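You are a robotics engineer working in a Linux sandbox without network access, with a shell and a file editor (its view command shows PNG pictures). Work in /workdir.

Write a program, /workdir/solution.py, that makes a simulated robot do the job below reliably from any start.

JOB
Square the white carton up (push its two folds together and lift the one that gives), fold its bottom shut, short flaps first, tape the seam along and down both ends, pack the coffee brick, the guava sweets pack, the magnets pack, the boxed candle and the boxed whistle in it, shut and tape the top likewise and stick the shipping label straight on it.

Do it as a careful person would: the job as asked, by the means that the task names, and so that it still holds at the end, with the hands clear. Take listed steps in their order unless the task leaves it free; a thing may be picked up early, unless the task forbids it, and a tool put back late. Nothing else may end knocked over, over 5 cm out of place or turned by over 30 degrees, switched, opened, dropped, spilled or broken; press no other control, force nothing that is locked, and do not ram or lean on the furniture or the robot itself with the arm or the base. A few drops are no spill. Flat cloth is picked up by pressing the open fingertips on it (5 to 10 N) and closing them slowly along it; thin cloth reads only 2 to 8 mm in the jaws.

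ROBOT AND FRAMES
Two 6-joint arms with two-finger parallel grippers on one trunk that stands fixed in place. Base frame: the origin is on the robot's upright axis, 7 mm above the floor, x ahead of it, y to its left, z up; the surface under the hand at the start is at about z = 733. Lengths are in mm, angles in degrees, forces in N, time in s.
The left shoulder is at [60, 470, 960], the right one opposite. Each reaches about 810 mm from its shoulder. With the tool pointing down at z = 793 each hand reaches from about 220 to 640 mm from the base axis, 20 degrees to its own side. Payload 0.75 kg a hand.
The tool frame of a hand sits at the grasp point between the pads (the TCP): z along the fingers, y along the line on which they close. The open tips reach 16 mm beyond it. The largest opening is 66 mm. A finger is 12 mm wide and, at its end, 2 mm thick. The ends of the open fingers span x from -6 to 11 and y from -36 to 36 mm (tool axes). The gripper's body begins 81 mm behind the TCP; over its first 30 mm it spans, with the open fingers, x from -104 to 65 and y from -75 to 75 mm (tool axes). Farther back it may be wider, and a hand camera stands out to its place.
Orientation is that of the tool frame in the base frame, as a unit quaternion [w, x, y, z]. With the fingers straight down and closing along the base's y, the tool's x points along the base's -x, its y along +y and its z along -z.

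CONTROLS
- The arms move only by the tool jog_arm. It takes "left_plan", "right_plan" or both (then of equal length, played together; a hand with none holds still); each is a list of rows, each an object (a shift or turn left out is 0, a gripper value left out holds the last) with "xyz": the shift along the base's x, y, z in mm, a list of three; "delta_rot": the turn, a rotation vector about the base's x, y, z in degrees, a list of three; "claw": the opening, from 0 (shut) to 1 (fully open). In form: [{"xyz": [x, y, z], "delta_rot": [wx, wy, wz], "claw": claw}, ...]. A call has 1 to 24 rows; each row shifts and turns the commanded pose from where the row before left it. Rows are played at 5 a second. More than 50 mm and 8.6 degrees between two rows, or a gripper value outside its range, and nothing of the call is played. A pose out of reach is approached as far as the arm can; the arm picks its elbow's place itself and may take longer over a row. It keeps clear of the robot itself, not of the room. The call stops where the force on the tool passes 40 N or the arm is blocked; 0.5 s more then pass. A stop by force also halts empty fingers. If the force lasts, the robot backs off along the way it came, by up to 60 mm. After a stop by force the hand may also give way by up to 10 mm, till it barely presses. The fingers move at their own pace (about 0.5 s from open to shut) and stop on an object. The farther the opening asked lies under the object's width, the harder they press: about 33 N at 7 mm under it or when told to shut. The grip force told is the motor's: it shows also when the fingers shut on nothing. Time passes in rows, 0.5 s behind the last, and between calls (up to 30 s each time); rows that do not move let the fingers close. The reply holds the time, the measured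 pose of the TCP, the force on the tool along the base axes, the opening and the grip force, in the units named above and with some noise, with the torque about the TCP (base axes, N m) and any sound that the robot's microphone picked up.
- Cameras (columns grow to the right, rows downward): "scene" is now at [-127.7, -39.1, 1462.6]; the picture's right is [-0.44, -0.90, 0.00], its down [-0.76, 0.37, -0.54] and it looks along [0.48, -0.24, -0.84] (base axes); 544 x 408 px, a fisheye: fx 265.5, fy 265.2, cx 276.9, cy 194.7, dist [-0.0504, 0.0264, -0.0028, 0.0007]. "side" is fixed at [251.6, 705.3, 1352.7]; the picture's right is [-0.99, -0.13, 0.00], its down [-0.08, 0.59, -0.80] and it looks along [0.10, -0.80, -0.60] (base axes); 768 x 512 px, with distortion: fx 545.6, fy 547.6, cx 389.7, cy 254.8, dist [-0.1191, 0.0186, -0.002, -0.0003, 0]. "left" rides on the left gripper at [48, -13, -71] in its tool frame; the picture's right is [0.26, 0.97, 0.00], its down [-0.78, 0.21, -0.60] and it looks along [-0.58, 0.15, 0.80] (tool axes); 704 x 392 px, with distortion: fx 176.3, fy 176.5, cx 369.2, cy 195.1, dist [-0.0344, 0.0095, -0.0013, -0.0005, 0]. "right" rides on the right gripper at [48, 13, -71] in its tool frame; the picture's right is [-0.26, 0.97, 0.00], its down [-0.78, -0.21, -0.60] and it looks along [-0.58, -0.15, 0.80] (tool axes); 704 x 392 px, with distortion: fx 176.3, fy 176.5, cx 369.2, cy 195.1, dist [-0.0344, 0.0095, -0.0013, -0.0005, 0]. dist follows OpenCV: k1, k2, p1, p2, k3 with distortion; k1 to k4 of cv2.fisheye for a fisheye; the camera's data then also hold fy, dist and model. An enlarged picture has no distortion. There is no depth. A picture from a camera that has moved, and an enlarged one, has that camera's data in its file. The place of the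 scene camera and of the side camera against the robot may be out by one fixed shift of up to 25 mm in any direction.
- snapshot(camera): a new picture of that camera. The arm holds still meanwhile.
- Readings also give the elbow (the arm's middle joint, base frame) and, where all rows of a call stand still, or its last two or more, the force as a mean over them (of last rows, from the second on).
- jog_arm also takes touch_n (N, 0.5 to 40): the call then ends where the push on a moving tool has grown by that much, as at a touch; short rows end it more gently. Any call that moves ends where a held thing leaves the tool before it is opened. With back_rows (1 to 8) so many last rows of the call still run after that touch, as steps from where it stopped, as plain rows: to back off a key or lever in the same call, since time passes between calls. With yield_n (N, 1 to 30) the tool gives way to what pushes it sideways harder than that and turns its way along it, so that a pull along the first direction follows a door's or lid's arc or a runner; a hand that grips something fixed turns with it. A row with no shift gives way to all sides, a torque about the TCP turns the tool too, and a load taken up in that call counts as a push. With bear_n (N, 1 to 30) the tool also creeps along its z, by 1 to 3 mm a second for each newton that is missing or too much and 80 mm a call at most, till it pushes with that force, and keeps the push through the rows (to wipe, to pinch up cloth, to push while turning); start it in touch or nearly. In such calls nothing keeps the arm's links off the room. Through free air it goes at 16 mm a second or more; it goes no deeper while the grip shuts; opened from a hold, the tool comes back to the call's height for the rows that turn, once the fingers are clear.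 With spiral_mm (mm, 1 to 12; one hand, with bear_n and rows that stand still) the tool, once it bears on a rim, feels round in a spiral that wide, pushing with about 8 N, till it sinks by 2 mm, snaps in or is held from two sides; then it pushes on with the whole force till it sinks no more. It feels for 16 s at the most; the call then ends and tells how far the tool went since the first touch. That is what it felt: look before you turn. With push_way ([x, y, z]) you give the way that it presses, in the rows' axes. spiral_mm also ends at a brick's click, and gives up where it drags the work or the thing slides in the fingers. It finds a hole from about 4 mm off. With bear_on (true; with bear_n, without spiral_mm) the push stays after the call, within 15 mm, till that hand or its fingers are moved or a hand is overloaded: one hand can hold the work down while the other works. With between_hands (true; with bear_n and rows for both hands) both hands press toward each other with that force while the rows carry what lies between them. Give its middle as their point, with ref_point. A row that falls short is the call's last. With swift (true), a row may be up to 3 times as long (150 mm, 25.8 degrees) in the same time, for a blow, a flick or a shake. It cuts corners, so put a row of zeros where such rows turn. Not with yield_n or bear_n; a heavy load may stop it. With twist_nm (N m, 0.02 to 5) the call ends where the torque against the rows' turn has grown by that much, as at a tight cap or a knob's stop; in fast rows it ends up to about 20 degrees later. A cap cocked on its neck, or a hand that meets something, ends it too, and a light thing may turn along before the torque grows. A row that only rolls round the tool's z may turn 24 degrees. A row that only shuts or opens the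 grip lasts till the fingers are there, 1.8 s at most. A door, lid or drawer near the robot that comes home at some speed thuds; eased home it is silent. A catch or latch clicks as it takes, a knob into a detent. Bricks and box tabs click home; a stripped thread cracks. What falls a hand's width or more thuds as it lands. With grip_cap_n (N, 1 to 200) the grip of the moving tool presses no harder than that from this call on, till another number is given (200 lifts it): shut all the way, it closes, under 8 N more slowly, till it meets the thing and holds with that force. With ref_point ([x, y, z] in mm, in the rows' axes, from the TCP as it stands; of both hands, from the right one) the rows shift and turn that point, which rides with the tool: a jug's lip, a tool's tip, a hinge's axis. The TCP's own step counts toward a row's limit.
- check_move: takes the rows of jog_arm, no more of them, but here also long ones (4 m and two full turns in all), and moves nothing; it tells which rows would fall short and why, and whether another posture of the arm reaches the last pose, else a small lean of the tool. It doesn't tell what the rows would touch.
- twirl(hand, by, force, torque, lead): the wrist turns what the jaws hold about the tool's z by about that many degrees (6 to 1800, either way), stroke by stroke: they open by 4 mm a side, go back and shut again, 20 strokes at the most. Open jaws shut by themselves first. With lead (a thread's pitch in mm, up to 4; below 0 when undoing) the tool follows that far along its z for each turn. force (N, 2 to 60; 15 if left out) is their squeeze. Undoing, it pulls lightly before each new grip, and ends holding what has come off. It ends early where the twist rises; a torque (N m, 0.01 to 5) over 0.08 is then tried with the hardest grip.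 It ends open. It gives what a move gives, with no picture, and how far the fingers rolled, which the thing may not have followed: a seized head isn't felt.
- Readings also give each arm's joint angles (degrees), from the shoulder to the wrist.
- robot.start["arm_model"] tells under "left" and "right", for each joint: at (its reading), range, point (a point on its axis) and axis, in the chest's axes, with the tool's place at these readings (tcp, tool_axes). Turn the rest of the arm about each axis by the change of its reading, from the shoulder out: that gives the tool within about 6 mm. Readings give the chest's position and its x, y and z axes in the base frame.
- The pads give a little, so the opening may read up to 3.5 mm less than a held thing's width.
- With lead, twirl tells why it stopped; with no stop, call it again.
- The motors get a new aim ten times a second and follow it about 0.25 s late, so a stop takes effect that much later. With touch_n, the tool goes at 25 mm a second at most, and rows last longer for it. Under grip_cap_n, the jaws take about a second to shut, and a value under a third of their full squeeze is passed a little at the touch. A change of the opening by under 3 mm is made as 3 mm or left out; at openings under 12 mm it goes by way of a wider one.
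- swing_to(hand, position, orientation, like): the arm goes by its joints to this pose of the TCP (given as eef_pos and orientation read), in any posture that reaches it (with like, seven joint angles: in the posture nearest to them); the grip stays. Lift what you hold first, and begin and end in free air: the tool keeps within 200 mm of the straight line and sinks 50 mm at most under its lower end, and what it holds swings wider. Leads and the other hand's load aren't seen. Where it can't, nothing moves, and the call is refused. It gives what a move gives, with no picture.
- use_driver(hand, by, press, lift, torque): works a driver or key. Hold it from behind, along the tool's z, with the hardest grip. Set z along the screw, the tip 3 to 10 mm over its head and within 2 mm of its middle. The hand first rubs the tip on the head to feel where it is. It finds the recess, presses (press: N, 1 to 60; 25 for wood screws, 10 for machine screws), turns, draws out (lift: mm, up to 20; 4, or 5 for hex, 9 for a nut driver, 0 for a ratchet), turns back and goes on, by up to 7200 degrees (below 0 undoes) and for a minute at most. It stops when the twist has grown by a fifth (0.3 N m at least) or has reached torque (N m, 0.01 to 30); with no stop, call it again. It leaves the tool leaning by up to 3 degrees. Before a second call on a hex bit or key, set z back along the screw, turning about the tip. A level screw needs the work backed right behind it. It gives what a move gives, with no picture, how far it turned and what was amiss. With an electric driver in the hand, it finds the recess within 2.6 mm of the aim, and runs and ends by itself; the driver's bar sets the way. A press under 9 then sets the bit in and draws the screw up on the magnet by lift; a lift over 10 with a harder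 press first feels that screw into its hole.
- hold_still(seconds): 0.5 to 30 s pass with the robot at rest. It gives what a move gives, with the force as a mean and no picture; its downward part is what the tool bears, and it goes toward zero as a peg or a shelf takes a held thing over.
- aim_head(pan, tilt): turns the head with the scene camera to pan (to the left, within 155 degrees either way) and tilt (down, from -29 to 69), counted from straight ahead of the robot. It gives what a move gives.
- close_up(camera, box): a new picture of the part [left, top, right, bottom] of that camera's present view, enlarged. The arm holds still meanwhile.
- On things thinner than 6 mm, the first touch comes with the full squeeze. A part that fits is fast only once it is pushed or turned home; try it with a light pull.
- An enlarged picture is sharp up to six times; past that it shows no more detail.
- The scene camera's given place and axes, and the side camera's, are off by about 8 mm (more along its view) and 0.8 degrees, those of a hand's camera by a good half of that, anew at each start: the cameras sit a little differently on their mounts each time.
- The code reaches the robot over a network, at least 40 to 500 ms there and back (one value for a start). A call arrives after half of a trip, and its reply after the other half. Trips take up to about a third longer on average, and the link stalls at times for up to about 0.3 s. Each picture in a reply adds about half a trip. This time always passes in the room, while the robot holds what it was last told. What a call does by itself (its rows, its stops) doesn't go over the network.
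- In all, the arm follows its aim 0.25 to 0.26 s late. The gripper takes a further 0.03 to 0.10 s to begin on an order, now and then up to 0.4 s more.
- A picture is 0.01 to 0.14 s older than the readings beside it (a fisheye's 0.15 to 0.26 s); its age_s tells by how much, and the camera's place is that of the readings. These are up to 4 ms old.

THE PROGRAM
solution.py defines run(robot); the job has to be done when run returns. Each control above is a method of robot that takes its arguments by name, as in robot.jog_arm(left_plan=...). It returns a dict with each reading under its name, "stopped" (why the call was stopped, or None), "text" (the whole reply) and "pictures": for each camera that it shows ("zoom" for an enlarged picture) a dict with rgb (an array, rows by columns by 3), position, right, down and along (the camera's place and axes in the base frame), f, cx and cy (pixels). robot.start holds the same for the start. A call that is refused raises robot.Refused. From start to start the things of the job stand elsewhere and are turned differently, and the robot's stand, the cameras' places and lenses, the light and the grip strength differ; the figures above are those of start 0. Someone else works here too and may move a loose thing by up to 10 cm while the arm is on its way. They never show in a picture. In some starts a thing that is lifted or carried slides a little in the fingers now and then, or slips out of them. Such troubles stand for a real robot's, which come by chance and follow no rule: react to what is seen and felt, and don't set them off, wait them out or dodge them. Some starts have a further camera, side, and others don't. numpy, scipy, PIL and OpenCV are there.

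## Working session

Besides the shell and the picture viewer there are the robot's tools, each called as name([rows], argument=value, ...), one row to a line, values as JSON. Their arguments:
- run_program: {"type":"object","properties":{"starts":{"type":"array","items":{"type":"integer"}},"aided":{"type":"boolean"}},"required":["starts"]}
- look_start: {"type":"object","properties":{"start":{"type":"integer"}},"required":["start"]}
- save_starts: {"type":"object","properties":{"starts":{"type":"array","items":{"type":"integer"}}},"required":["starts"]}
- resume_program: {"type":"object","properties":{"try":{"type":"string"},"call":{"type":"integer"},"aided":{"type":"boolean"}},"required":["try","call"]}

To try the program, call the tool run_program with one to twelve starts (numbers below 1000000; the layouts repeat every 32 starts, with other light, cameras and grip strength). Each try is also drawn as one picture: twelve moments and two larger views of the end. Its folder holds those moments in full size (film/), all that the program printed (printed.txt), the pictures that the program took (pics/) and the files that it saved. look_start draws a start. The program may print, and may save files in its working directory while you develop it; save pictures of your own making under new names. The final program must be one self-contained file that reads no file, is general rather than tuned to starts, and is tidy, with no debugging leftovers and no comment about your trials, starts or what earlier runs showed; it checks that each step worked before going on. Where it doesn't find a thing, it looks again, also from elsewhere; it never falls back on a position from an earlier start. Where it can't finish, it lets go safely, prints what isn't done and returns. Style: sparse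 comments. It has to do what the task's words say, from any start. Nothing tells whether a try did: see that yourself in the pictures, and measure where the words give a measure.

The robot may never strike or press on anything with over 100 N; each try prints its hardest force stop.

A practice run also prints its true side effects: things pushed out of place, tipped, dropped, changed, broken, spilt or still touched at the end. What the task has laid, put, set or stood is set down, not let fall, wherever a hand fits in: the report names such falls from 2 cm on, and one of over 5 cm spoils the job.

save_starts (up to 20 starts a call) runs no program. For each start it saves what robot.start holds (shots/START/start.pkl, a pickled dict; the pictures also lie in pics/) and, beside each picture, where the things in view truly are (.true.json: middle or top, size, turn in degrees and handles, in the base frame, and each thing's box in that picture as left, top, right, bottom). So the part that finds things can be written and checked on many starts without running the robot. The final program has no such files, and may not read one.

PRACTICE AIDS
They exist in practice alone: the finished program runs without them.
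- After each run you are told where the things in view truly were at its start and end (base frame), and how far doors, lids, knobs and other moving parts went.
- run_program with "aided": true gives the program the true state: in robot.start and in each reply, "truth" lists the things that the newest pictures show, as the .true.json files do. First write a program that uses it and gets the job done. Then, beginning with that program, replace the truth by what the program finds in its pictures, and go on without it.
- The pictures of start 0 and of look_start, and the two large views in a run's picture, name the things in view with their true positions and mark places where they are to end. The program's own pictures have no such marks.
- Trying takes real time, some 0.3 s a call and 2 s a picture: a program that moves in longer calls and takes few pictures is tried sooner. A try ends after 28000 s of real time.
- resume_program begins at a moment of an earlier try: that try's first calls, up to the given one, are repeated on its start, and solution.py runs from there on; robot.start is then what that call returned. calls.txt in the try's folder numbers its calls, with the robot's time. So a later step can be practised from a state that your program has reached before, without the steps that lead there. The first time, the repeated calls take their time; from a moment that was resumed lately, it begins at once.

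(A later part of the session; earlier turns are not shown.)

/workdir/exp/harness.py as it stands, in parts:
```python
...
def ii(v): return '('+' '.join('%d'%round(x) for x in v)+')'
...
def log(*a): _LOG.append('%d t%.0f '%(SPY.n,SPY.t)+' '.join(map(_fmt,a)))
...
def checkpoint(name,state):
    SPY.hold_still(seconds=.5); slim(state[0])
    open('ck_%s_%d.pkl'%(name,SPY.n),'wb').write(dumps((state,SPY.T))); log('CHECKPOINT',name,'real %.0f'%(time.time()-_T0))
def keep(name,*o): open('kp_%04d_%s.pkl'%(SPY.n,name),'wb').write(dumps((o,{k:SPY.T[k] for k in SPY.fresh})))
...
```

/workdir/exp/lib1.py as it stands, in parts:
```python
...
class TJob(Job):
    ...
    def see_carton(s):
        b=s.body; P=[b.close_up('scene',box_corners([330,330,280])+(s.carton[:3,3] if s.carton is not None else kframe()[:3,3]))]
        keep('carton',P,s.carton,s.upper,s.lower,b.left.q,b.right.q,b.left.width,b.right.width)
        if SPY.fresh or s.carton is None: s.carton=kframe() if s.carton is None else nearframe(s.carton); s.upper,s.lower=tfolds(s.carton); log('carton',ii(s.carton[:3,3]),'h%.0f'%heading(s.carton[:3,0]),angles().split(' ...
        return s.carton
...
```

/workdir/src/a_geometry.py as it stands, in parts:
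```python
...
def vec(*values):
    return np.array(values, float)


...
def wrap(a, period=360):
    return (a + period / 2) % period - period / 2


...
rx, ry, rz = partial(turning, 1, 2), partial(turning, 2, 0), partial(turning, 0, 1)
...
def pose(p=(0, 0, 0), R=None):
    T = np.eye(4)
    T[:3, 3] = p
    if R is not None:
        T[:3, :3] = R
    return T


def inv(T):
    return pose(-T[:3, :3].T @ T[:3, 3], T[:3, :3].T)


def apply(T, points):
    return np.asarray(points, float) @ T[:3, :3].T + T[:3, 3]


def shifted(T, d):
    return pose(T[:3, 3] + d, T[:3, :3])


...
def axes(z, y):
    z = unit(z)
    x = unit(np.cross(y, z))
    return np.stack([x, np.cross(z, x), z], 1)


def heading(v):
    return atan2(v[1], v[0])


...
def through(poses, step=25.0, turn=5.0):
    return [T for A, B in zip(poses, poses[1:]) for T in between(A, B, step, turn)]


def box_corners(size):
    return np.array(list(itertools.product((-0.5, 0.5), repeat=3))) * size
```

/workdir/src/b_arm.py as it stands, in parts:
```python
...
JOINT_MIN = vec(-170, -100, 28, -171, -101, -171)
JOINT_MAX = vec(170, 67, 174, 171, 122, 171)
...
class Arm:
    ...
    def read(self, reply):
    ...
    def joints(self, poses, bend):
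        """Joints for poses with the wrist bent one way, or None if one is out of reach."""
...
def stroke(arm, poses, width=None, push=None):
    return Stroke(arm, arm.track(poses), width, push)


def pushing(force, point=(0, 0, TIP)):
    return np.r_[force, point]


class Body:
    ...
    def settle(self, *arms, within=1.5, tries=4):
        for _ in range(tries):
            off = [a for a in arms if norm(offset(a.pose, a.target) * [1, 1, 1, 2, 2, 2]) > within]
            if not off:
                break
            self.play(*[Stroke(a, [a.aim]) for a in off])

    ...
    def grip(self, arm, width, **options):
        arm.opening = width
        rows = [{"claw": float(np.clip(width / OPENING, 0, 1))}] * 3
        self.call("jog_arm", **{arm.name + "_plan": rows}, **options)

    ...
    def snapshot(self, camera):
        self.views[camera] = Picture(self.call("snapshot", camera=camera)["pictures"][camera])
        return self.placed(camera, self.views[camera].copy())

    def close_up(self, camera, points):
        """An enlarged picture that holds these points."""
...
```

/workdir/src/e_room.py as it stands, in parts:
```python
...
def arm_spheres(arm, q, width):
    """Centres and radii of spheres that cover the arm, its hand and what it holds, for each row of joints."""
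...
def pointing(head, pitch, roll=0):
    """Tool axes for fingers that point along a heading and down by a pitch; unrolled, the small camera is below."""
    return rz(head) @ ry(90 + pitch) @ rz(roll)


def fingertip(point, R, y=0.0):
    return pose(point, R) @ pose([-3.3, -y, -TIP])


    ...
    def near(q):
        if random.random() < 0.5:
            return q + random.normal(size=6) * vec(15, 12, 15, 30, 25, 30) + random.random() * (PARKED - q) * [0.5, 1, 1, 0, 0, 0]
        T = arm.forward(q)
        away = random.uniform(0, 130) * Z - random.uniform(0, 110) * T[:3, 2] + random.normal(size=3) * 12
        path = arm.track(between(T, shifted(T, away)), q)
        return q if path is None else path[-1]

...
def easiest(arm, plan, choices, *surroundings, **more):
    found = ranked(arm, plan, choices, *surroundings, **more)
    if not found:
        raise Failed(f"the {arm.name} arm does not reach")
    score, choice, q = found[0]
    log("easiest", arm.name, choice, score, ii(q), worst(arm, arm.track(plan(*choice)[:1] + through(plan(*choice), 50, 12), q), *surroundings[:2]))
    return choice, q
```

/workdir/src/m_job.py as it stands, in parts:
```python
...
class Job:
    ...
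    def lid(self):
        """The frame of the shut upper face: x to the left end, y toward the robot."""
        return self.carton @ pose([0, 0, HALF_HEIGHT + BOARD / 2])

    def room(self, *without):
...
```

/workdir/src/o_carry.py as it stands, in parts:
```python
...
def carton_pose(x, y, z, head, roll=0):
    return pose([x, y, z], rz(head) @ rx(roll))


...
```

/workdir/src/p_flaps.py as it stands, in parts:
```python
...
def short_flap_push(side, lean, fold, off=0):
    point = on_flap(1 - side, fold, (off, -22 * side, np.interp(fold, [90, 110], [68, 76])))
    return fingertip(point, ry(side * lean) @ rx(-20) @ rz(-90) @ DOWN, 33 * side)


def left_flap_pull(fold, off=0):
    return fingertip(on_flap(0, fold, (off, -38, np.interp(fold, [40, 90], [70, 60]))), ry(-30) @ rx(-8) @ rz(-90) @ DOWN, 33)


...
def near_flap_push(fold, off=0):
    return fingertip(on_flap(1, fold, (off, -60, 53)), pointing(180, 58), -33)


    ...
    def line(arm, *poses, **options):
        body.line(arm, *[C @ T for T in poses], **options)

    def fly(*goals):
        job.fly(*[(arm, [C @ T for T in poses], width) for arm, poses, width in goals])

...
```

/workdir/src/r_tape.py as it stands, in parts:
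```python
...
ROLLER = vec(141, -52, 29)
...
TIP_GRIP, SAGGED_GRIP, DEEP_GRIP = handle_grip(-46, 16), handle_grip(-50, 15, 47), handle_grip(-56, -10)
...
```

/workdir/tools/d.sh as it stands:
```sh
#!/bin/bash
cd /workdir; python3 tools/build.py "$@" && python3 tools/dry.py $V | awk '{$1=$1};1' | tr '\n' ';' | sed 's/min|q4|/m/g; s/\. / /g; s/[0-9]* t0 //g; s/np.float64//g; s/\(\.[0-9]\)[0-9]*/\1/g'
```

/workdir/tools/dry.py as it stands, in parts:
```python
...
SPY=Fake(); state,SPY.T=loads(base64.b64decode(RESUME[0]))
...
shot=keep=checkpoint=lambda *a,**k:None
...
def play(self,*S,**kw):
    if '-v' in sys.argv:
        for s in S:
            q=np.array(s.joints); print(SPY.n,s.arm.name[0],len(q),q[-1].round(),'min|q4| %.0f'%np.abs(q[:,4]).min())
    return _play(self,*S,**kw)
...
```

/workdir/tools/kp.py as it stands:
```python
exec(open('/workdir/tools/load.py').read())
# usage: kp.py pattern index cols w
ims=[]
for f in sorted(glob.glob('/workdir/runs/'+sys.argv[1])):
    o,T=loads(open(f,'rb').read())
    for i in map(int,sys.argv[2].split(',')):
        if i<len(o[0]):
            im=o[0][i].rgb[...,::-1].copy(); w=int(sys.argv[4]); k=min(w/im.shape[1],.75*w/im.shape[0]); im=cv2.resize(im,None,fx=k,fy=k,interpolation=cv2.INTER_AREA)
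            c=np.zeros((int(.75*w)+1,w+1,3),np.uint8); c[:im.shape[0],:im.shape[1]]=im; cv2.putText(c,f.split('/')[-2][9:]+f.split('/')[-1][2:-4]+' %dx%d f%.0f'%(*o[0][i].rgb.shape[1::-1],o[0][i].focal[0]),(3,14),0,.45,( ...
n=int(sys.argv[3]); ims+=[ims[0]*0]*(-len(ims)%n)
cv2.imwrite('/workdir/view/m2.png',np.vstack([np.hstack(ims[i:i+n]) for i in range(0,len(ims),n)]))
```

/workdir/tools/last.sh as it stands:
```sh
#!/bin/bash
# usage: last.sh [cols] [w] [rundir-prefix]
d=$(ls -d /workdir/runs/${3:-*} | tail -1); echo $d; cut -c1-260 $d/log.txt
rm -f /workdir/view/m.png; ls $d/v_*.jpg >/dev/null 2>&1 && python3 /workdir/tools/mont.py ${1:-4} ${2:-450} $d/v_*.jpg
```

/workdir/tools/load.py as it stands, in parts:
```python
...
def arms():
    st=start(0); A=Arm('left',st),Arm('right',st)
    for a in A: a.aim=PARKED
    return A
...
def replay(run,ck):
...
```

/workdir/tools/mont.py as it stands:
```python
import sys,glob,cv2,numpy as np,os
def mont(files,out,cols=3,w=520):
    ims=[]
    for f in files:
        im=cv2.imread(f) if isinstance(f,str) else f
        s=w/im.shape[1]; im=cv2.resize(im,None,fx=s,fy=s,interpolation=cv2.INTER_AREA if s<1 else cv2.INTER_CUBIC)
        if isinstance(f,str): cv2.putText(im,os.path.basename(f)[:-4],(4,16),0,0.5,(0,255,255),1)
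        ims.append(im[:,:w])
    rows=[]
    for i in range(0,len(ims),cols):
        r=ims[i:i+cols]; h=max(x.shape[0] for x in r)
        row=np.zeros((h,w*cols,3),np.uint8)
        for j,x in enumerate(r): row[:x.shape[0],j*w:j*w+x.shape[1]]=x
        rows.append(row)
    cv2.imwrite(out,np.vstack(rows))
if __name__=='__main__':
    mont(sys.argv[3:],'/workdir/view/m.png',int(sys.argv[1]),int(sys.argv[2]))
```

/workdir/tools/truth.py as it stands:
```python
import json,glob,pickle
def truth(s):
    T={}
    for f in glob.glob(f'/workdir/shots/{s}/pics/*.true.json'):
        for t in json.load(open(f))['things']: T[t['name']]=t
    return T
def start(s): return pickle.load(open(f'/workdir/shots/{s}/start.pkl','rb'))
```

resume_program(try="080_start22", call=467, aided=true)

```text
start 22: the program ran to its end; ended at 1114 s after 19 calls; force stops 0; side effects: order label is still touched; picture: runs/081_start22/film.png
truly, at the start (base frame, mm): white carton middle [428.0, -30.0, 738.0], turned -93.0 degrees; coffee brick middle [273.0, 204.0, 754.0], turned -102.0 degrees; white carton inside top [383.0, -27.0, 824.0], turned -93.0 degrees; guava sweets pack middle [392.0, 288.0, 751.0], turned 140.0 degrees; magnets pack middle [436.0, 171.0, 748.0], turned 114.0 degrees; boxed candle middle [539.0, 291.0, 755.0], turned -97.0 degrees; boxed whistle middle [613.0, 75.0, 753.0], turned -148.0 degrees; shipping label middle [666.0, -241.0, 811.0], turned -82.0 degrees; white carton back wall middle [420.0, -199.0, 747.0], turned to 178.0 degrees (shut 90.0, open 0.0); white carton back bottom flap middle [326.0, -195.0, 747.0], turned to 0.0 degrees (shut 90.0, open 0.0); white carton back top flap middle [514.0, -204.0, 747.0], turned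 to 0.0 degrees (shut 90.0, open 0.0); white carton front bottom flap middle [334.0, -25.0, 738.0], turned to 0.0 degrees (shut 90.0, open 0.0); white carton left wall middle [430.0, 6.0, 744.0], turned to 2.0 degrees (shut 90.0, open 0.0); white carton left bottom flap middle [340.0, 10.0, 744.0], turned to 0.0 degrees (shut 90.0, open 0.0); white carton front top flap middle [522.0, -34.0, 738.0], turned to 0.0 degrees (shut 90.0, open 0.0); white carton left top flap middle [519.0, 1.0, 744.0], turned to 0.0 degrees (shut 90.0, open 0.0)
truly, at the end (base frame, mm): white carton middle [464.0, -88.0, 788.0], turned -71.0 degrees; coffee brick middle [406.0, -56.0, 761.0], turned 109.0 degrees; white carton inside top [382.0, -116.0, 744.0], turned -71.0 degrees; guava sweets pack middle [435.0, -172.0, 758.0], turned -73.0 degrees; magnets pack middle [403.0, -72.0, 791.0], turned -70.0 degrees; boxed candle middle [332.0, -84.0, 762.0], turned 109.0 degrees; boxed whistle middle [623.0, 80.0, 753.0], turned -139.0 degrees; shipping label middle [606.0, -251.0, 904.0], turned -83.0 degrees; white carton right top flap middle [406.0, -194.0, 835.0], turned to 90.0 degrees (shut 90.0, open 0.0); white carton right wall middle [421.0, -235.0, 788.0], turned to 87.7 degrees (shut 90.0, open 0.0); label feeder middle [692.0, -237.0, 773.0], turned -82.0 degrees; white carton front top flap middle [423.0, -102.0, 839.0], turned to 90.3 degrees (shut 90.0, open 0.0); red tape gun middle [522.0, -458.0, 765.0], turned 8.0 degrees; white carton right bottom flap middle [406.0, -194.0, 741.0], turned to 89.7 degrees (shut 90.0, open 0.0); white carton back top flap middle [342.0, -136.0, 839.0], turned to 90.2 degrees (shut 90.0, open 0.0); white carton front bottom flap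 middle [423.0, -102.0, 738.0], turned to 90.0 degrees (shut 90.0, open 0.0)
truly, parts that move: white carton back wall turns from 90 (shut) to 0 (open) degrees: 178 at the start, 92.2 to 178 on the way, 92.3 at the end; white carton back bottom flap turns from 90 (shut) to 0 (open) degrees: 0 at the start, 0 to 90 on the way, 90 at the end; white carton back top flap turns from 90 (shut) to 0 (open) degrees: 0 at the start, 0 to 90.3 on the way, 90.2 at the end; white carton front bottom flap turns from 90 (shut) to 0 (open) degrees: 0 at the start, 0 to 90 on the way, 90 at the end; white carton left wall turns from 90 (shut) to 0 (open) degrees: 2 at the start, 2 to 87.8 on the way, 87.7 at the end; white carton left bottom flap turns from 90 (shut) to 0 (open) degrees: 0 at the start, 0 to 89.8 on the way, 89.7 at the end; white carton front top flap turns from 90 (shut) to 0 (open) degrees: 0 at the start, 0 to 90.3 on the way, 90.3 at the end; white carton left top flap turns from 90 (shut) to 0 (open) degrees: 0 at the start, 0 to 93.1 on the way, 90 at the end
```

```bash
cd /workdir && tools/last.sh 3 520 | tail -70 | cut -c1-200
```

```text
/workdir/runs/081_start22
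467 t1079 easiest right (0, 22, 90) 13.27 (29 37 112 -149 40 -107) 
474 t1093 pre  [666.0, -241.0, 811.0] -82.00 0 [76.0, 114.0, 0.0] [810.0, 812.0] tool (2 17 91) e (0 0 -1 0 0 0) F (-4 -2 3) 29.90
476 t1099 grip  [666.0, -241.0, 811.0] -82.00 0 [76.0, 114.0, 0.0] [811.0, 812.0] tool (2 16 57) e (0 1 0 0 0 0) F (-12 -5 6) 3.00
478 t1102 pull  [653.0, -246.0, 826.0] -82.00 15 [76.0, 114.0, 0.0] [811.0, 841.0] tool (3 4 62) e (1 -2 -2 0 0 0) F (5 2 -5) 0.20
480 t1105 pull  [632.0, -248.0, 842.0] -82.00 36 [76.0, 114.0, 0.0] [811.0, 873.0] tool (3 -14 61) e (1 -2 0 0 0 0) F (6 3 -4) 0.20
482 t1109 pull  [619.0, -249.0, 872.0] -82.00 37 [76.0, 114.0, 0.0] [841.0, 903.0] tool (4 -14 61) e (2 -2 -1 0 0 0) F (5 2 -4) 0.20
483 t1111 pull  [606.0, -252.0, 904.0] -82.00 37 [76.0, 114.0, 0.0] [873.0, 935.0] tool (3 -14 61) e (3 -2 1 0 0 0) F (5 3 -4) 0.20
486 t1114 CHECKPOINT label real 41
486 t1114 END real 41
```

View /workdir/view/m.png

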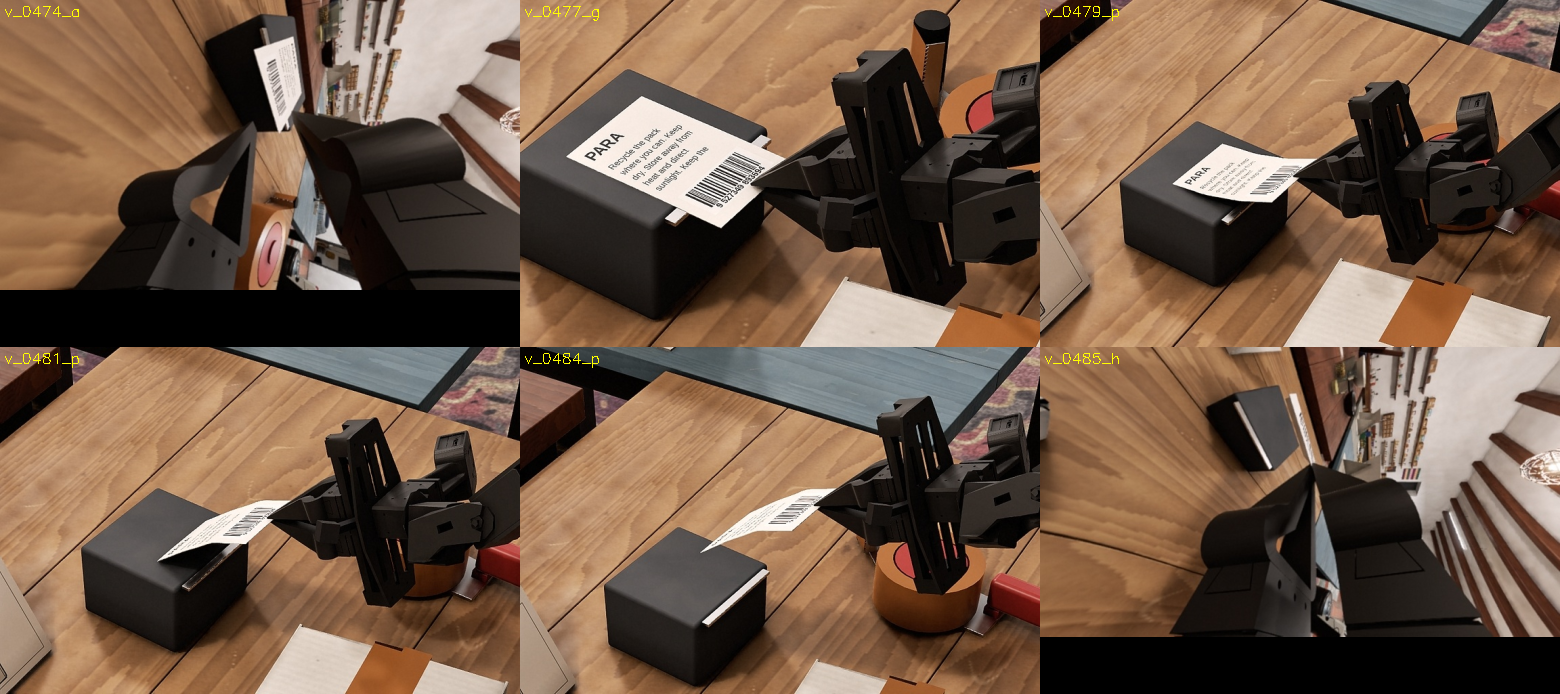

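```bash
cd /workdir && cat > /tmp/t.py <<'EOF'
exec(open('/workdir/tools/load.py').read())
for n,k,b,kw in replay('081','080_start22/ck_top_*'):
    if n<478: print(n,k,SPY.T['red tape gun']['centre'],'red tape gun' in SPY.fresh,SPY.T['white carton']['centre'],'white carton' in SPY.fresh,ii(b.right.q))
EOF
python3 /tmp/t.py
cat >> exp/lib1.py <<'EOF'
def trace_label(job,t):
    b=job.body; L,R=b.arms; l=SPY.T['shipping label']; K=inv(job.lid); log(t,'' if 'shipping label' in SPY.fresh else '?',apply(K,l['centre']),'yaw %.0f'%wrap(l['yaw']+90-heading(job.lid[:3,0]),180),'tilt',l['tilt'],vec(*l['foot_top_z'])-job.lid[2,3],'tips',ii(apply(K@L.pose,[3,0,16])),ii(apply(K@R.pose,[3,0,16])),'F',ii(L.force),ii(R.force),R.width,{k:v for k,v in l.items() if k not in('name','centre','size','yaw','tilt','foot_top_z')})
EOF
cat > exp/e39.py <<'EOF'
def main(robot,st):
    b,job,c=st; L,R=b.arms; job.see_carton(); E=job.lid@pose([0,44,0]); mid=E[:3,3]
    g=lambda x,z,p=22: E@fingertip([x,0,z],pointing(0,p,c[2]))
    l=lambda x,y,z,*c: E@fingertip([x,y,z],pointing(*c))
    job.fly((R,[g(-26,110),g(-44,3),g(-90,10)],None)); b.line(R,g(-26,70),step=10); b.settle(R); trace_label(job,'over'); shot(b,'o','scene',mid,300)
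    keep('label',[b.snapshot('right'),b.close_up('scene',box_corners([260]*3)+mid)])
    for x,z in((-26,55),(-35,40),(-41,20),(-44,4)):
        b.line(R,g(x,z),step=4,learn=False); trace_label(job,'down')
    shot(b,'d','scene',mid,300); checkpoint('laid',(b,job,c))
    d,q=easiest(L,lambda *c:[l(40,0,50,*c),l(40,0,0,*c),l(-50,0,0,*c)],[(180,200),(50,60,70),(0,)],job.room('carton'),44,[arm_spheres(R,R.q,10)][:0])
    job.fly((L,q,44)); b.line(L,l(40,0,0,*d),step=8,learn=False); b.play(stroke(L,[l(40,0,0,*d)]*3,push=pushing(-8*Z))); trace_label(job,'pressed')
    b.line(R,g(-44,8),step=3,learn=False); b.grip(R,8); trace_label(job,'open'); shot(b,'d','scene',mid,300)
    b.line(R,g(-75,9),step=4,learn=False); trace_label(job,'out'); shot(b,'d','scene',mid,300)
    b.line(R,g(-150,80))
    b.line(L,l(-50,0,0,*d),step=6,push=pushing(-6*Z)); trace_label(job,'wiped'); shot(b,'d','scene',mid,300)
    b.line(L,l(40,0,80,*d)); trace_label(job,'done'); shot(b,'d','scene',mid,300); job.see_carton()
EOF
V=-v tools/d.sh e39 081 label | cut -c1-900
```

```text
468 jog_arm [522.0, -458.0, 765.0] True [464.0, -88.0, 788.0] True (13 6 110 -79 65 -59)
469 jog_arm [522.0, -458.0, 765.0] True [464.0, -88.0, 788.0] True (28 29 114 -144 37 -108)
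470 jog_arm [522.0, -458.0, 765.0] True [464.0, -88.0, 788.0] True (29 37 112 -149 40 -106)
471 jog_arm [522.0, -458.0, 765.0] True [464.0, -88.0, 788.0] True (29 37 112 -149 40 -106)
475 jog_arm [522.0, -458.0, 765.0] True [464.0, -88.0, 788.0] True (28 42 104 -149 37 -108)
476 jog_arm [522.0, -458.0, 765.0] True [464.0, -88.0, 788.0] True (28 42 104 -149 38 -108)
resume 081_start22 486 28156
0 r 32 [ 19 18 113 73 75 -38.] m 31;3 r 5 [ 19 23 114 75 74 -45.] m 74;4 r 4 [ 19 25 114 76 73 -47.] m 73;5 r 5 [ 18 28 114 75 73 -50.] m 73;6 r 6 [ 17 31 114 76 73 -53.] m 73;7 r 5 [ 16 33 114 76 73 -56.] m 73;8 l 22 [ 63 34 79 12 28 -18.] m 28;9 l 7 [ 63 38 82 16 21 -22.] m 21;10 l 3 [ 63 38 82 16 21 -22.] m 21;11 r 2 [ 16 33 114 76 73 -55.] m 73;13 r 8 [ 12 33 113 72 76 -55.] m 73;14 r 5 [ 1 24 109 62 87 -46.] m 77;15 l 15 [ 64 59 43 8 39 -12.] m 22;16 l 5 [ 63 32 77 11 32 -16.] m 32;dry ok;17;calls;easiest left (180, 50, 0) 11.0 (63 34 79 12 28 -18);
```

resume_program(try="081_start22", call=486, aided=true)

```text
start 22: the program ran to its end; ended at 1168 s after 28 calls; force stops 0; side effects: none; picture: runs/082_start22/film.png
truly, at the start (base frame, mm): white carton middle [428.0, -30.0, 738.0], turned -93.0 degrees; coffee brick middle [273.0, 204.0, 754.0], turned -102.0 degrees; white carton inside top [383.0, -27.0, 824.0], turned -93.0 degrees; guava sweets pack middle [392.0, 288.0, 751.0], turned 140.0 degrees; magnets pack middle [436.0, 171.0, 748.0], turned 114.0 degrees; boxed candle middle [539.0, 291.0, 755.0], turned -97.0 degrees; boxed whistle middle [613.0, 75.0, 753.0], turned -148.0 degrees; shipping label middle [666.0, -241.0, 811.0], turned -82.0 degrees; white carton back wall middle [420.0, -199.0, 747.0], turned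 to 178.0 degrees (shut 90.0, open 0.0); white carton back bottom flap middle [326.0, -195.0, 747.0], turned to 0.0 degrees (shut 90.0, open 0.0); white carton back top flap middle [514.0, -204.0, 747.0], turned to 0.0 degrees (shut 90.0, open 0.0); white carton front bottom flap middle [334.0, -25.0, 738.0], turned to 0.0 degrees (shut 90.0, open 0.0); white carton left wall middle [430.0, 6.0, 744.0], turned to 2.0 degrees (shut 90.0, open 0.0); white carton left bottom flap middle [340.0, 10.0, 744.0], turned to 0.0 degrees (shut 90.0, open 0.0); white carton front top flap middle [522.0, -34.0, 738.0], turned to 0.0 degrees (shut 90.0, open 0.0); white carton left top flap middle [519.0, 1.0, 744.0], turned to 0.0 degrees (shut 90.0, open 0.0)
truly, at the end (base frame, mm): white carton middle [483.0, -119.0, 788.0], turned -58.0 degrees; boxed whistle middle [623.0, 80.0, 753.0], turned -139.0 degrees; shipping label middle [353.0, -210.0, 841.0], turned 37.0 degrees; white carton left top flap middle [370.0, -100.0, 835.0], turned to 89.9 degrees (shut 90.0, open 0.0); white carton right top flap middle [450.0, -235.0, 835.0], turned to 89.9 degrees (shut 90.0, open 0.0); white carton back top flap middle [375.0, -193.0, 839.0], turned to 90.2 degrees (shut 90.0, open 0.0); white carton left wall middle [346.0, -64.0, 788.0], turned to 87.7 degrees (shut 90.0, open 0.0); white carton front top flap middle [446.0, -142.0, 839.0], turned to 90.2 degrees (shut 90.0, open 0.0); white carton right wall middle [474.0, -271.0, 788.0], turned to 87.7 degrees (shut 90.0, open 0.0); white carton back wall middle [338.0, -216.0, 788.0], turned to 92.3 degrees (shut 90.0, open 0.0); red tape gun middle [522.0, -458.0, 765.0], turned 8.0 degrees; label feeder middle [692.0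, -237.0, 773.0], turned -82.0 degrees
truly, parts that move: white carton back wall turns from 90 (shut) to 0 (open) degrees: 178 at the start, 92.3 to 178 on the way, 92.3 at the end; white carton back bottom flap turns from 90 (shut) to 0 (open) degrees: 0 at the start, 0 to 90 on the way, 90 at the end; white carton back top flap turns from 90 (shut) to 0 (open) degrees: 0 at the start, 0 to 90.2 on the way, 90.2 at the end; white carton front bottom flap turns from 90 (shut) to 0 (open) degrees: 0 at the start, 0 to 0 on the way, 0 at the end; white carton left wall turns from 90 (shut) to 0 (open) degrees: 2 at the start, 2 to 87.7 on the way, 87.7 at the end; white carton left bottom flap turns from 90 (shut) to 0 (open) degrees: 0 at the start, 0 to 89.7 on the way, 89.7 at the end; white carton front top flap turns from 90 (shut) to 0 (open) degrees: 0 at the start, 0 to 90.3 on the way, 90.2 at the end; white carton left top flap turns from 90 (shut) to 0 (open) degrees: 0 at the start, 0 to 90 on the way, 89.9 at the end
```

```bash
cd /workdir && tools/last.sh 3 450 | tail -70 | cut -c1-200
```

```text
/workdir/runs/082_start22
487 t1114 carton off (-1 1 0 0 0 0)
487 t1114 carton (383 -119 788) h109 W88 B[90? 90? 90? 90] T[90 90 90 90]
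491 t1131 over  [ 8.5 65.4 40.1] yaw 2 tilt 37 [ 8.3 72.3] tips (605 -110 249) (-27 44 70) F (5 0 3) (2 0 2) 0.20 {}
495 t1134 down  [11.  66.6 28.1] yaw 2 tilt 32 [-0.7 57.3] tips (605 -110 249) (-26 45 55) F (5 0 2) (0 -1 2) 0.20 {}
496 t1136 down  [ 6.6 66.  21.1] yaw 2 tilt 23 [-0.7 43.3] tips (605 -110 249) (-35 45 41) F (4 -1 2) (2 1 1) 0.20 {}
497 t1139 down  [ 3.1 68.2 11.1] yaw 2 tilt 10 [-0.7 23.3] tips (605 -110 249) (-41 46 20) F (4 -1 2) (-5 0 2) 0.20 {}
498 t1141 down  [ 1.8 67.6  5.1] yaw 3 tilt 2 [-0.7 10.3] tips (605 -110 249) (-43 45 7) F (5 -1 2) (-8 -2 9) 1.20 {}
500 t1142 CHECKPOINT laid real 60
500 t1142 easiest left (180, 50, 0) 11.24 (63 34 80 12 28 -18) 
503 t1152 pressed  [ 1.5 66.6  4.1] yaw 3 tilt 1 [-0.7  8.3] tips (40 46 0) (-44 44 7) F (2 -2 13) (-9 -4 8) 0.90 {}
505 t1155 open  [ 1.8 67.6  4.1] yaw 3 tilt 0 [-0.7  8.3] tips (40 46 0) (-44 43 11) F (2 -2 14) (4 2 -3) 8.50 {}
507 t1158 out  [ 0.5 66.9  0.1] yaw 3 tilt 0 [-0.7  1.3] tips (40 46 0) (-75 43 12) F (2 -2 14) (-4 0 1) 8.50 {}
510 t1165 wiped  [-82.6  54.8   0.2] yaw 20 tilt 0 [-0.7  1.3] tips (-48 43 0) (-149 44 82) F (-5 12 8) (-1 0 -3) 8.50 {}
512 t1167 done  [-76.6  57.    0.2] yaw 18 tilt 0 [-0.7  1.3] tips (41 43 78) (-149 44 82) F (4 -9 -1) (-1 0 -5) 8.50 {}
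514 t1167 carton off (28 -48 0 0 0 13)
514 t1167 carton (410 -167 788) h122 W88 B[90? 90 90? 90?] T[90 90 90 90]
514 t1167 END real 119
```

View /workdir/view/m.png

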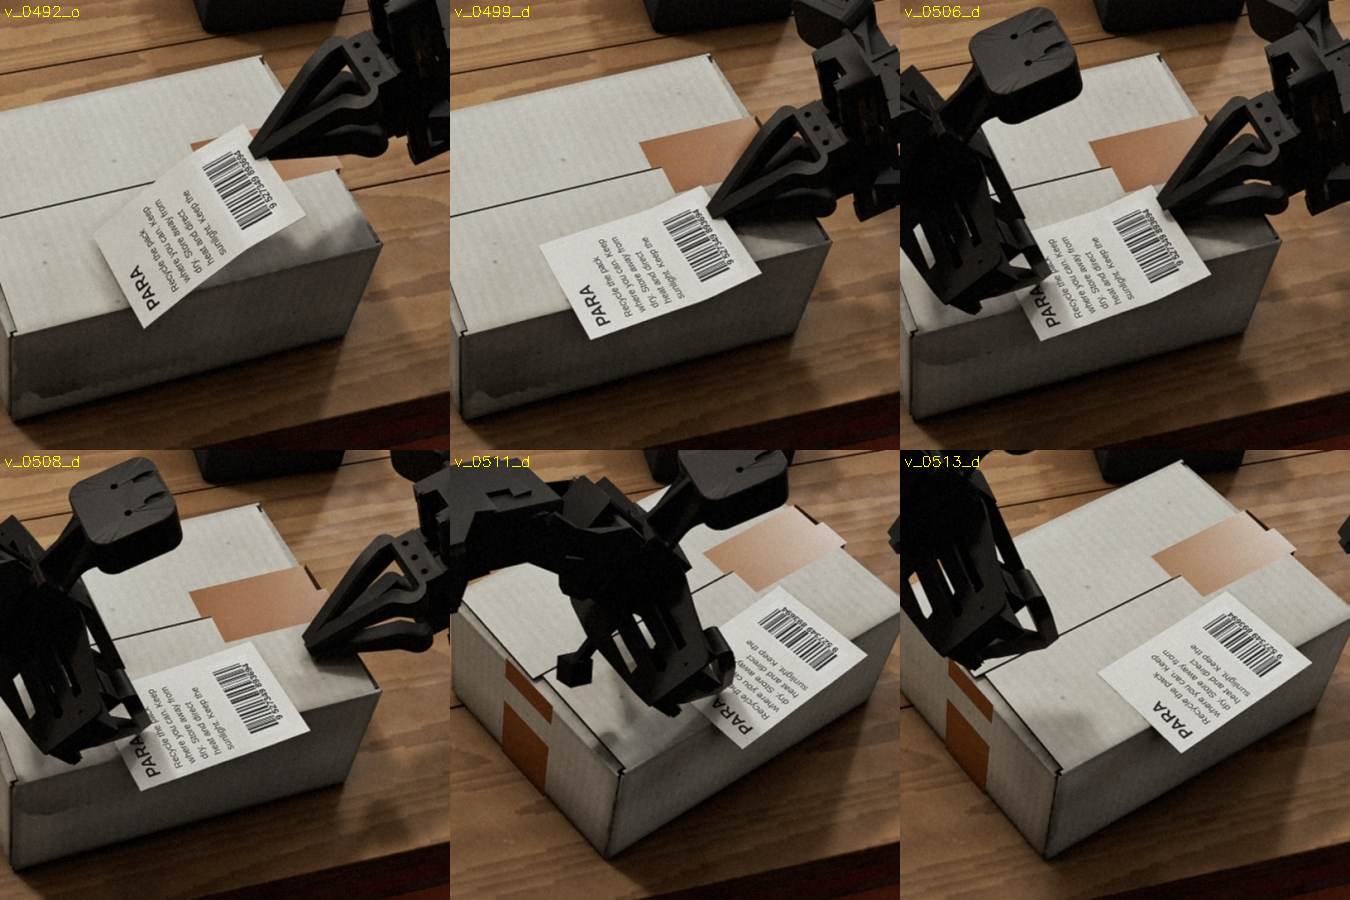

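```bash
cd /workdir; sed -n '420,446p' runs/082_start22/calls.txt | cut -c1-150; ls runs/082_start22 runs/082_start22/film; ls runs/082_start22/pics | head -30; sed -n '426,433p' runs/080_start22/calls.txt | cut -c1-150
```

```text
420 971.0 s jog_arm
421 976.8 s jog_arm
422 978.4 s jog_arm
423 978.7 s close_up
424 979.2 s snapshot
425 981.1 s jog_arm
426 985.6 s jog_arm
427 987.4 s jog_arm
428 993.1 s jog_arm
429 994.4 s jog_arm
430 996.4 s jog_arm
431 997.8 s jog_arm
432 1003.4 s jog_arm
433 1005.7 s jog_arm
434 1011.4 s jog_arm
435 1013.4 s jog_arm
436 1014.6 s jog_arm
437 1015.9 s jog_arm
438 1017.0 s jog_arm
439 1017.4 s close_up
440 1017.8 s snapshot
441 1019.6 s jog_arm
442 1023.8 s jog_arm
443 1027.0 s jog_arm
444 1031.7 s jog_arm
445 1033.3 s jog_arm
446 1033.6 s close_up
runs/082_start22:
calls.txt
ck_laid_500.pkl
film
film.png
kp_0487_carton.pkl
kp_0494_label.pkl
kp_0514_carton.pkl
log.txt
pics
printed.txt
solution.py
trace.pkl
v_0492_o.jpg
v_0499_d.jpg
v_0506_d.jpg
v_0508_d.jpg
v_0511_d.jpg
v_0513_d.jpg

runs/082_start22/film:
00_1077s.png
01_1077s.png
02_1077s.png
03_1134s.png
04_1134s.png
05_1134s.png
06_1134s.png
07_1134s.png
08_1134s.png
09_1168s.png
10_1168s.png
11_1168s.png
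553_zoom.json
553_zoom.png
558_zoom.json
558_zoom.png
559_right.json
559_right.png
560_zoom.json
560_zoom.png
566_zoom.json
566_zoom.png
573_zoom.json
573_zoom.png
575_zoom.json
575_zoom.png
578_zoom.json
578_zoom.png
580_zoom.json
580_zoom.png
581_zoom.json
581_zoom.png
426 985.7 s jog_arm
427 987.5 s jog_arm
428 993.2 s jog_arm
429 994.5 s jog_arm
430 996.5 s jog_arm
431 997.9 s jog_arm
432 1003.5 s jog_arm
433 1005.8 s jog_arm
```

```bash
cd /workdir && ls runs/081_start22/film runs/080_start22/film; python3 tools/kp.py '080*/kp_04[1-4]*gun*' 0,1 3 520
```

```text
runs/080_start22/film:
00_743s.png
01_782s.png
02_782s.png
03_823s.png
04_869s.png
05_915s.png
06_915s.png
07_964s.png
08_1015s.png
09_1071s.png
10_1071s.png
11_1080s.png

runs/081_start22/film:
00_761s.png
01_805s.png
02_805s.png
03_848s.png
04_897s.png
05_945s.png
06_945s.png
07_996s.png
08_1050s.png
09_1109s.png
10_1109s.png
11_1114s.png
```

View /workdir/view/m2.png

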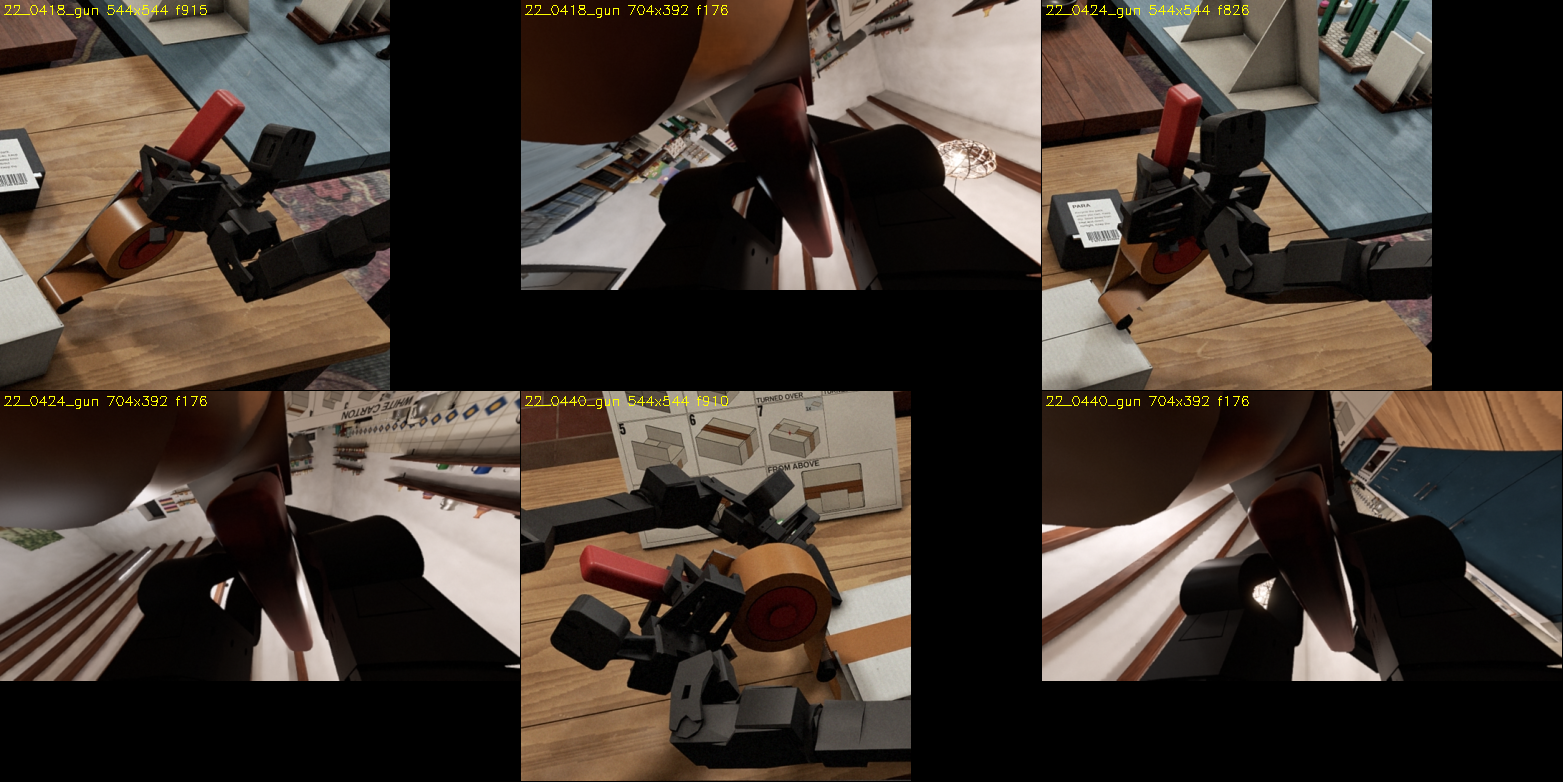

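```bash
cd /workdir && python3 - <<'EOF'
import cv2,numpy as np
ims=[cv2.imread(f'runs/081_start22/film/{n}.png') for n in('07_996s','08_1050s')]
print(ims[0].shape); h,w=ims[0].shape[:2]
cv2.imwrite('view/m.png',np.hstack([cv2.resize(i[int(.1*h):int(.6*h),int(.35*w):int(.8*w)],None,fx=2.6*544/w,fy=2.6*544/w,interpolation=cv2.INTER_CUBIC) for i in ims]))
EOF
```

```text
(400, 640, 3)
```

View /workdir/view/m.png

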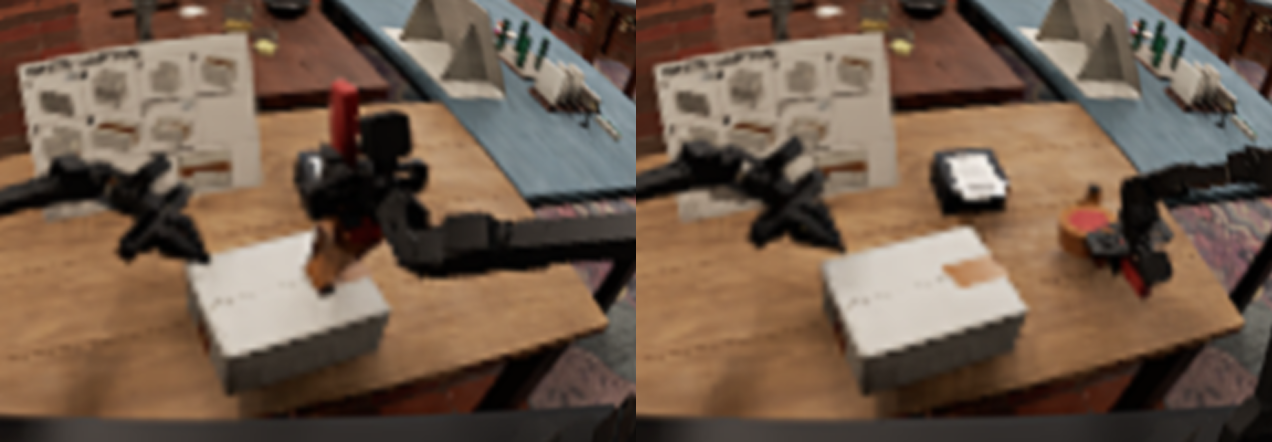

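```bash
cd /workdir && cat > tools/wmap.py <<'EOF'
exec(open('/workdir/tools/load.py').read())
L,R=arms()
def ok(a,C,P,bends=(1,-1)):
    P=[C@T for T in P]
    for bnd in bends:
        q=a.joints(P,bnd)
        if q is not None and np.abs(q[:,4]).min()>9 and np.abs(np.diff(q,axis=0)).max(initial=0)<45 and np.minimum(q-JOINT_MIN,JOINT_MAX-q)[:,3:].min()>2: return True
    return False
wall=136
at=lambda x,z,lean: pose([x,0,z+52.5], ry(lean) @ axes(Y, -X)) @ pose(-ROLLER) @ DEEP_GRIP
th=lambda P:[P[0]]+through(P,50,12)
far=partial(long_flap_pinch,-1); near=partial(long_flap_pinch,1)
steps={'s':(R,[th([short_flap_push(-1,10,0,15),short_flap_push(-1,10,122),left_flap_pull(22,14),left_flap_pull(102)])],(1,-1)),
'f':(R,[th([shifted(far(0,20),45*Z),far(0),far(35),far(70),far(70,70)])],(1,-1)),
'n':(L,[th([near(0,70),near(0),near(35),near(70)])],(1,-1)),
'p':(L,[th([near_flap_push(30,25),near_flap_push(60),near_flap_push(90)])],(1,-1)),
'1':(R,[th([at(-wall-25,-48,-20),at(-wall,25,0)])],(-1,)),
'2':(R,[th([at(100,12,10),at(wall+10,22,50),at(wall+8,-4,50),at(wall,-36,50)])],(-1,)),
'b':(L,[[fingertip([100,-62,52.5],pointing(*c))] for c in itertools.product((100,115,130),(20,35),(-40,0))],(1,-1))}
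if __name__=='__main__':
  ys=range(-40,-241,-20)
  for h in (80,88,96,104,112,118):
    print('h',h,*['%5d'%y for y in ys])
    for x in (440,410,380,350,320,290):
        print('%5d'%x,*['%5s'%(''.join(k for k,(a,PP,bn) in steps.items() if not all(any(ok(a,carton_pose(x,y,z,h),P,bn) for P in PP) for z in(735+52.5,748+137))) or '.') for y in ys])
EOF
python3 tools/wmap.py
```

```text
h 80   -40   -60   -80  -100  -120  -140  -160  -180  -200  -220  -240
  440   s2b    2b    2b   p2b   p2b   p2b   p2b  np2b  np2b  np2b  np2b
  410    2b    2b    2b    2b    2b   p2b   p2b   p2b   p2b  np2b  np2b
  380    2b    2b    2b    2b    2b    2b   p2b   p2b   p2b   p2b   npb
  350    2b    2b    2b    2b    2b    2b    2b   p2b  p12b  p12b   p1b
  320    2b    2b    2b    2b    2b    2b    2b   12b  p12b   p1b   p1b
  290     2     2    2b    2b    2b    2b   12b   12b   12b   p1b   p1b
h 88   -40   -60   -80  -100  -120  -140  -160  -180  -200  -220  -240
  440   s2b    2b    2b    2b    2b   p2b   p2b   p2b   p2b   p2b   npb
  410    2b    2b    2b    2b    2b    2b   p2b   p2b   p2b    pb    pb
  380    2b    2b    2b    2b    2b    2b    2b   p2b   p2b    pb    pb
  350     2    2b    2b    2b    2b    2b    2b    2b    pb    pb    pb
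  320     2     2     2    2b    2b    2b    2b   12b    1b   p1b   p1b
  290     2     2     2     2     2    2b   12b   12b    1b   p1b   p1b
h 96   -40   -60   -80  -100  -120  -140  -160  -180  -200  -220  -240
  440   s2b    2b    2b    2b    2b   p2b   p2b   p2b    pb    pb   fpb
  410    2b    2b    2b    2b    2b    2b    2b    pb    pb    pb   fpb
  380     2     2    2b    2b    2b    2b    2b     b    pb    pb   fpb
  350     2     2     2     2     2    2b    2b     b    pb    pb  fp1b
  320     2     2     2     2     2     2     .     b     b   p1b  fp1b
  290     2     2     2     2     2     2     .     1    1b    1b  fp1b
h 104   -40   -60   -80  -100  -120  -140  -160  -180  -200  -220  -240
  440    s2   s2b    2b    2b    2b    2b   fpb   fpb   fpb   fpb   fpb
  410     2     2     2     2    2b     b     b   fpb   fpb   fpb   fpb
  380     2     2     2     2     2     .     b    fb   fpb   fpb   fpb
  350     2     2     2     2     2     .     .     .   fpb   fpb   fpb
  320     2     2     2     2     2     .     .     .    f1    fp   fpb
  290     2     2     2     2     2     .     .     .    f1   fp1   fp1
h 112   -40   -60   -80  -100  -120  -140  -160  -180  -200  -220  -240
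  440   sf2   sf2    f2    f2     f     f   fpb   fpb   fpb   fpb   fpb
  410     2     2     2     f     f     f     f    fp   fpb   fpb   fpb
  380     2     2     2     .     f     f     f     f    fp   fpb   fpb
  350     2     2     2     .     .     f     f     f    fp    fp    fp
  320     2     2     2     .     .     .     f     f     f    fp    fp
  290     2     2     2     .     .     .     f     f     f    fp    fp
h 118   -40   -60   -80  -100  -120  -140  -160  -180  -200  -220  -240
  440   sf2   sf2     f     f     f     f    fp    fp   fpb   fpb   fpb
  410   sf2    f2     f     f     f     f     f    fp    fp    fp   fpb
  380     2    f2     f     f     f     f     f    fp    fp    fp    fp
  350     2     2     f     f     f     f     f     f    fp    fp    fp
  320     2     2     .     f     f     f     f     f    fp    fp    fp
  290     2     2     .     .     f     f     f     f    fp    fp    fp
```

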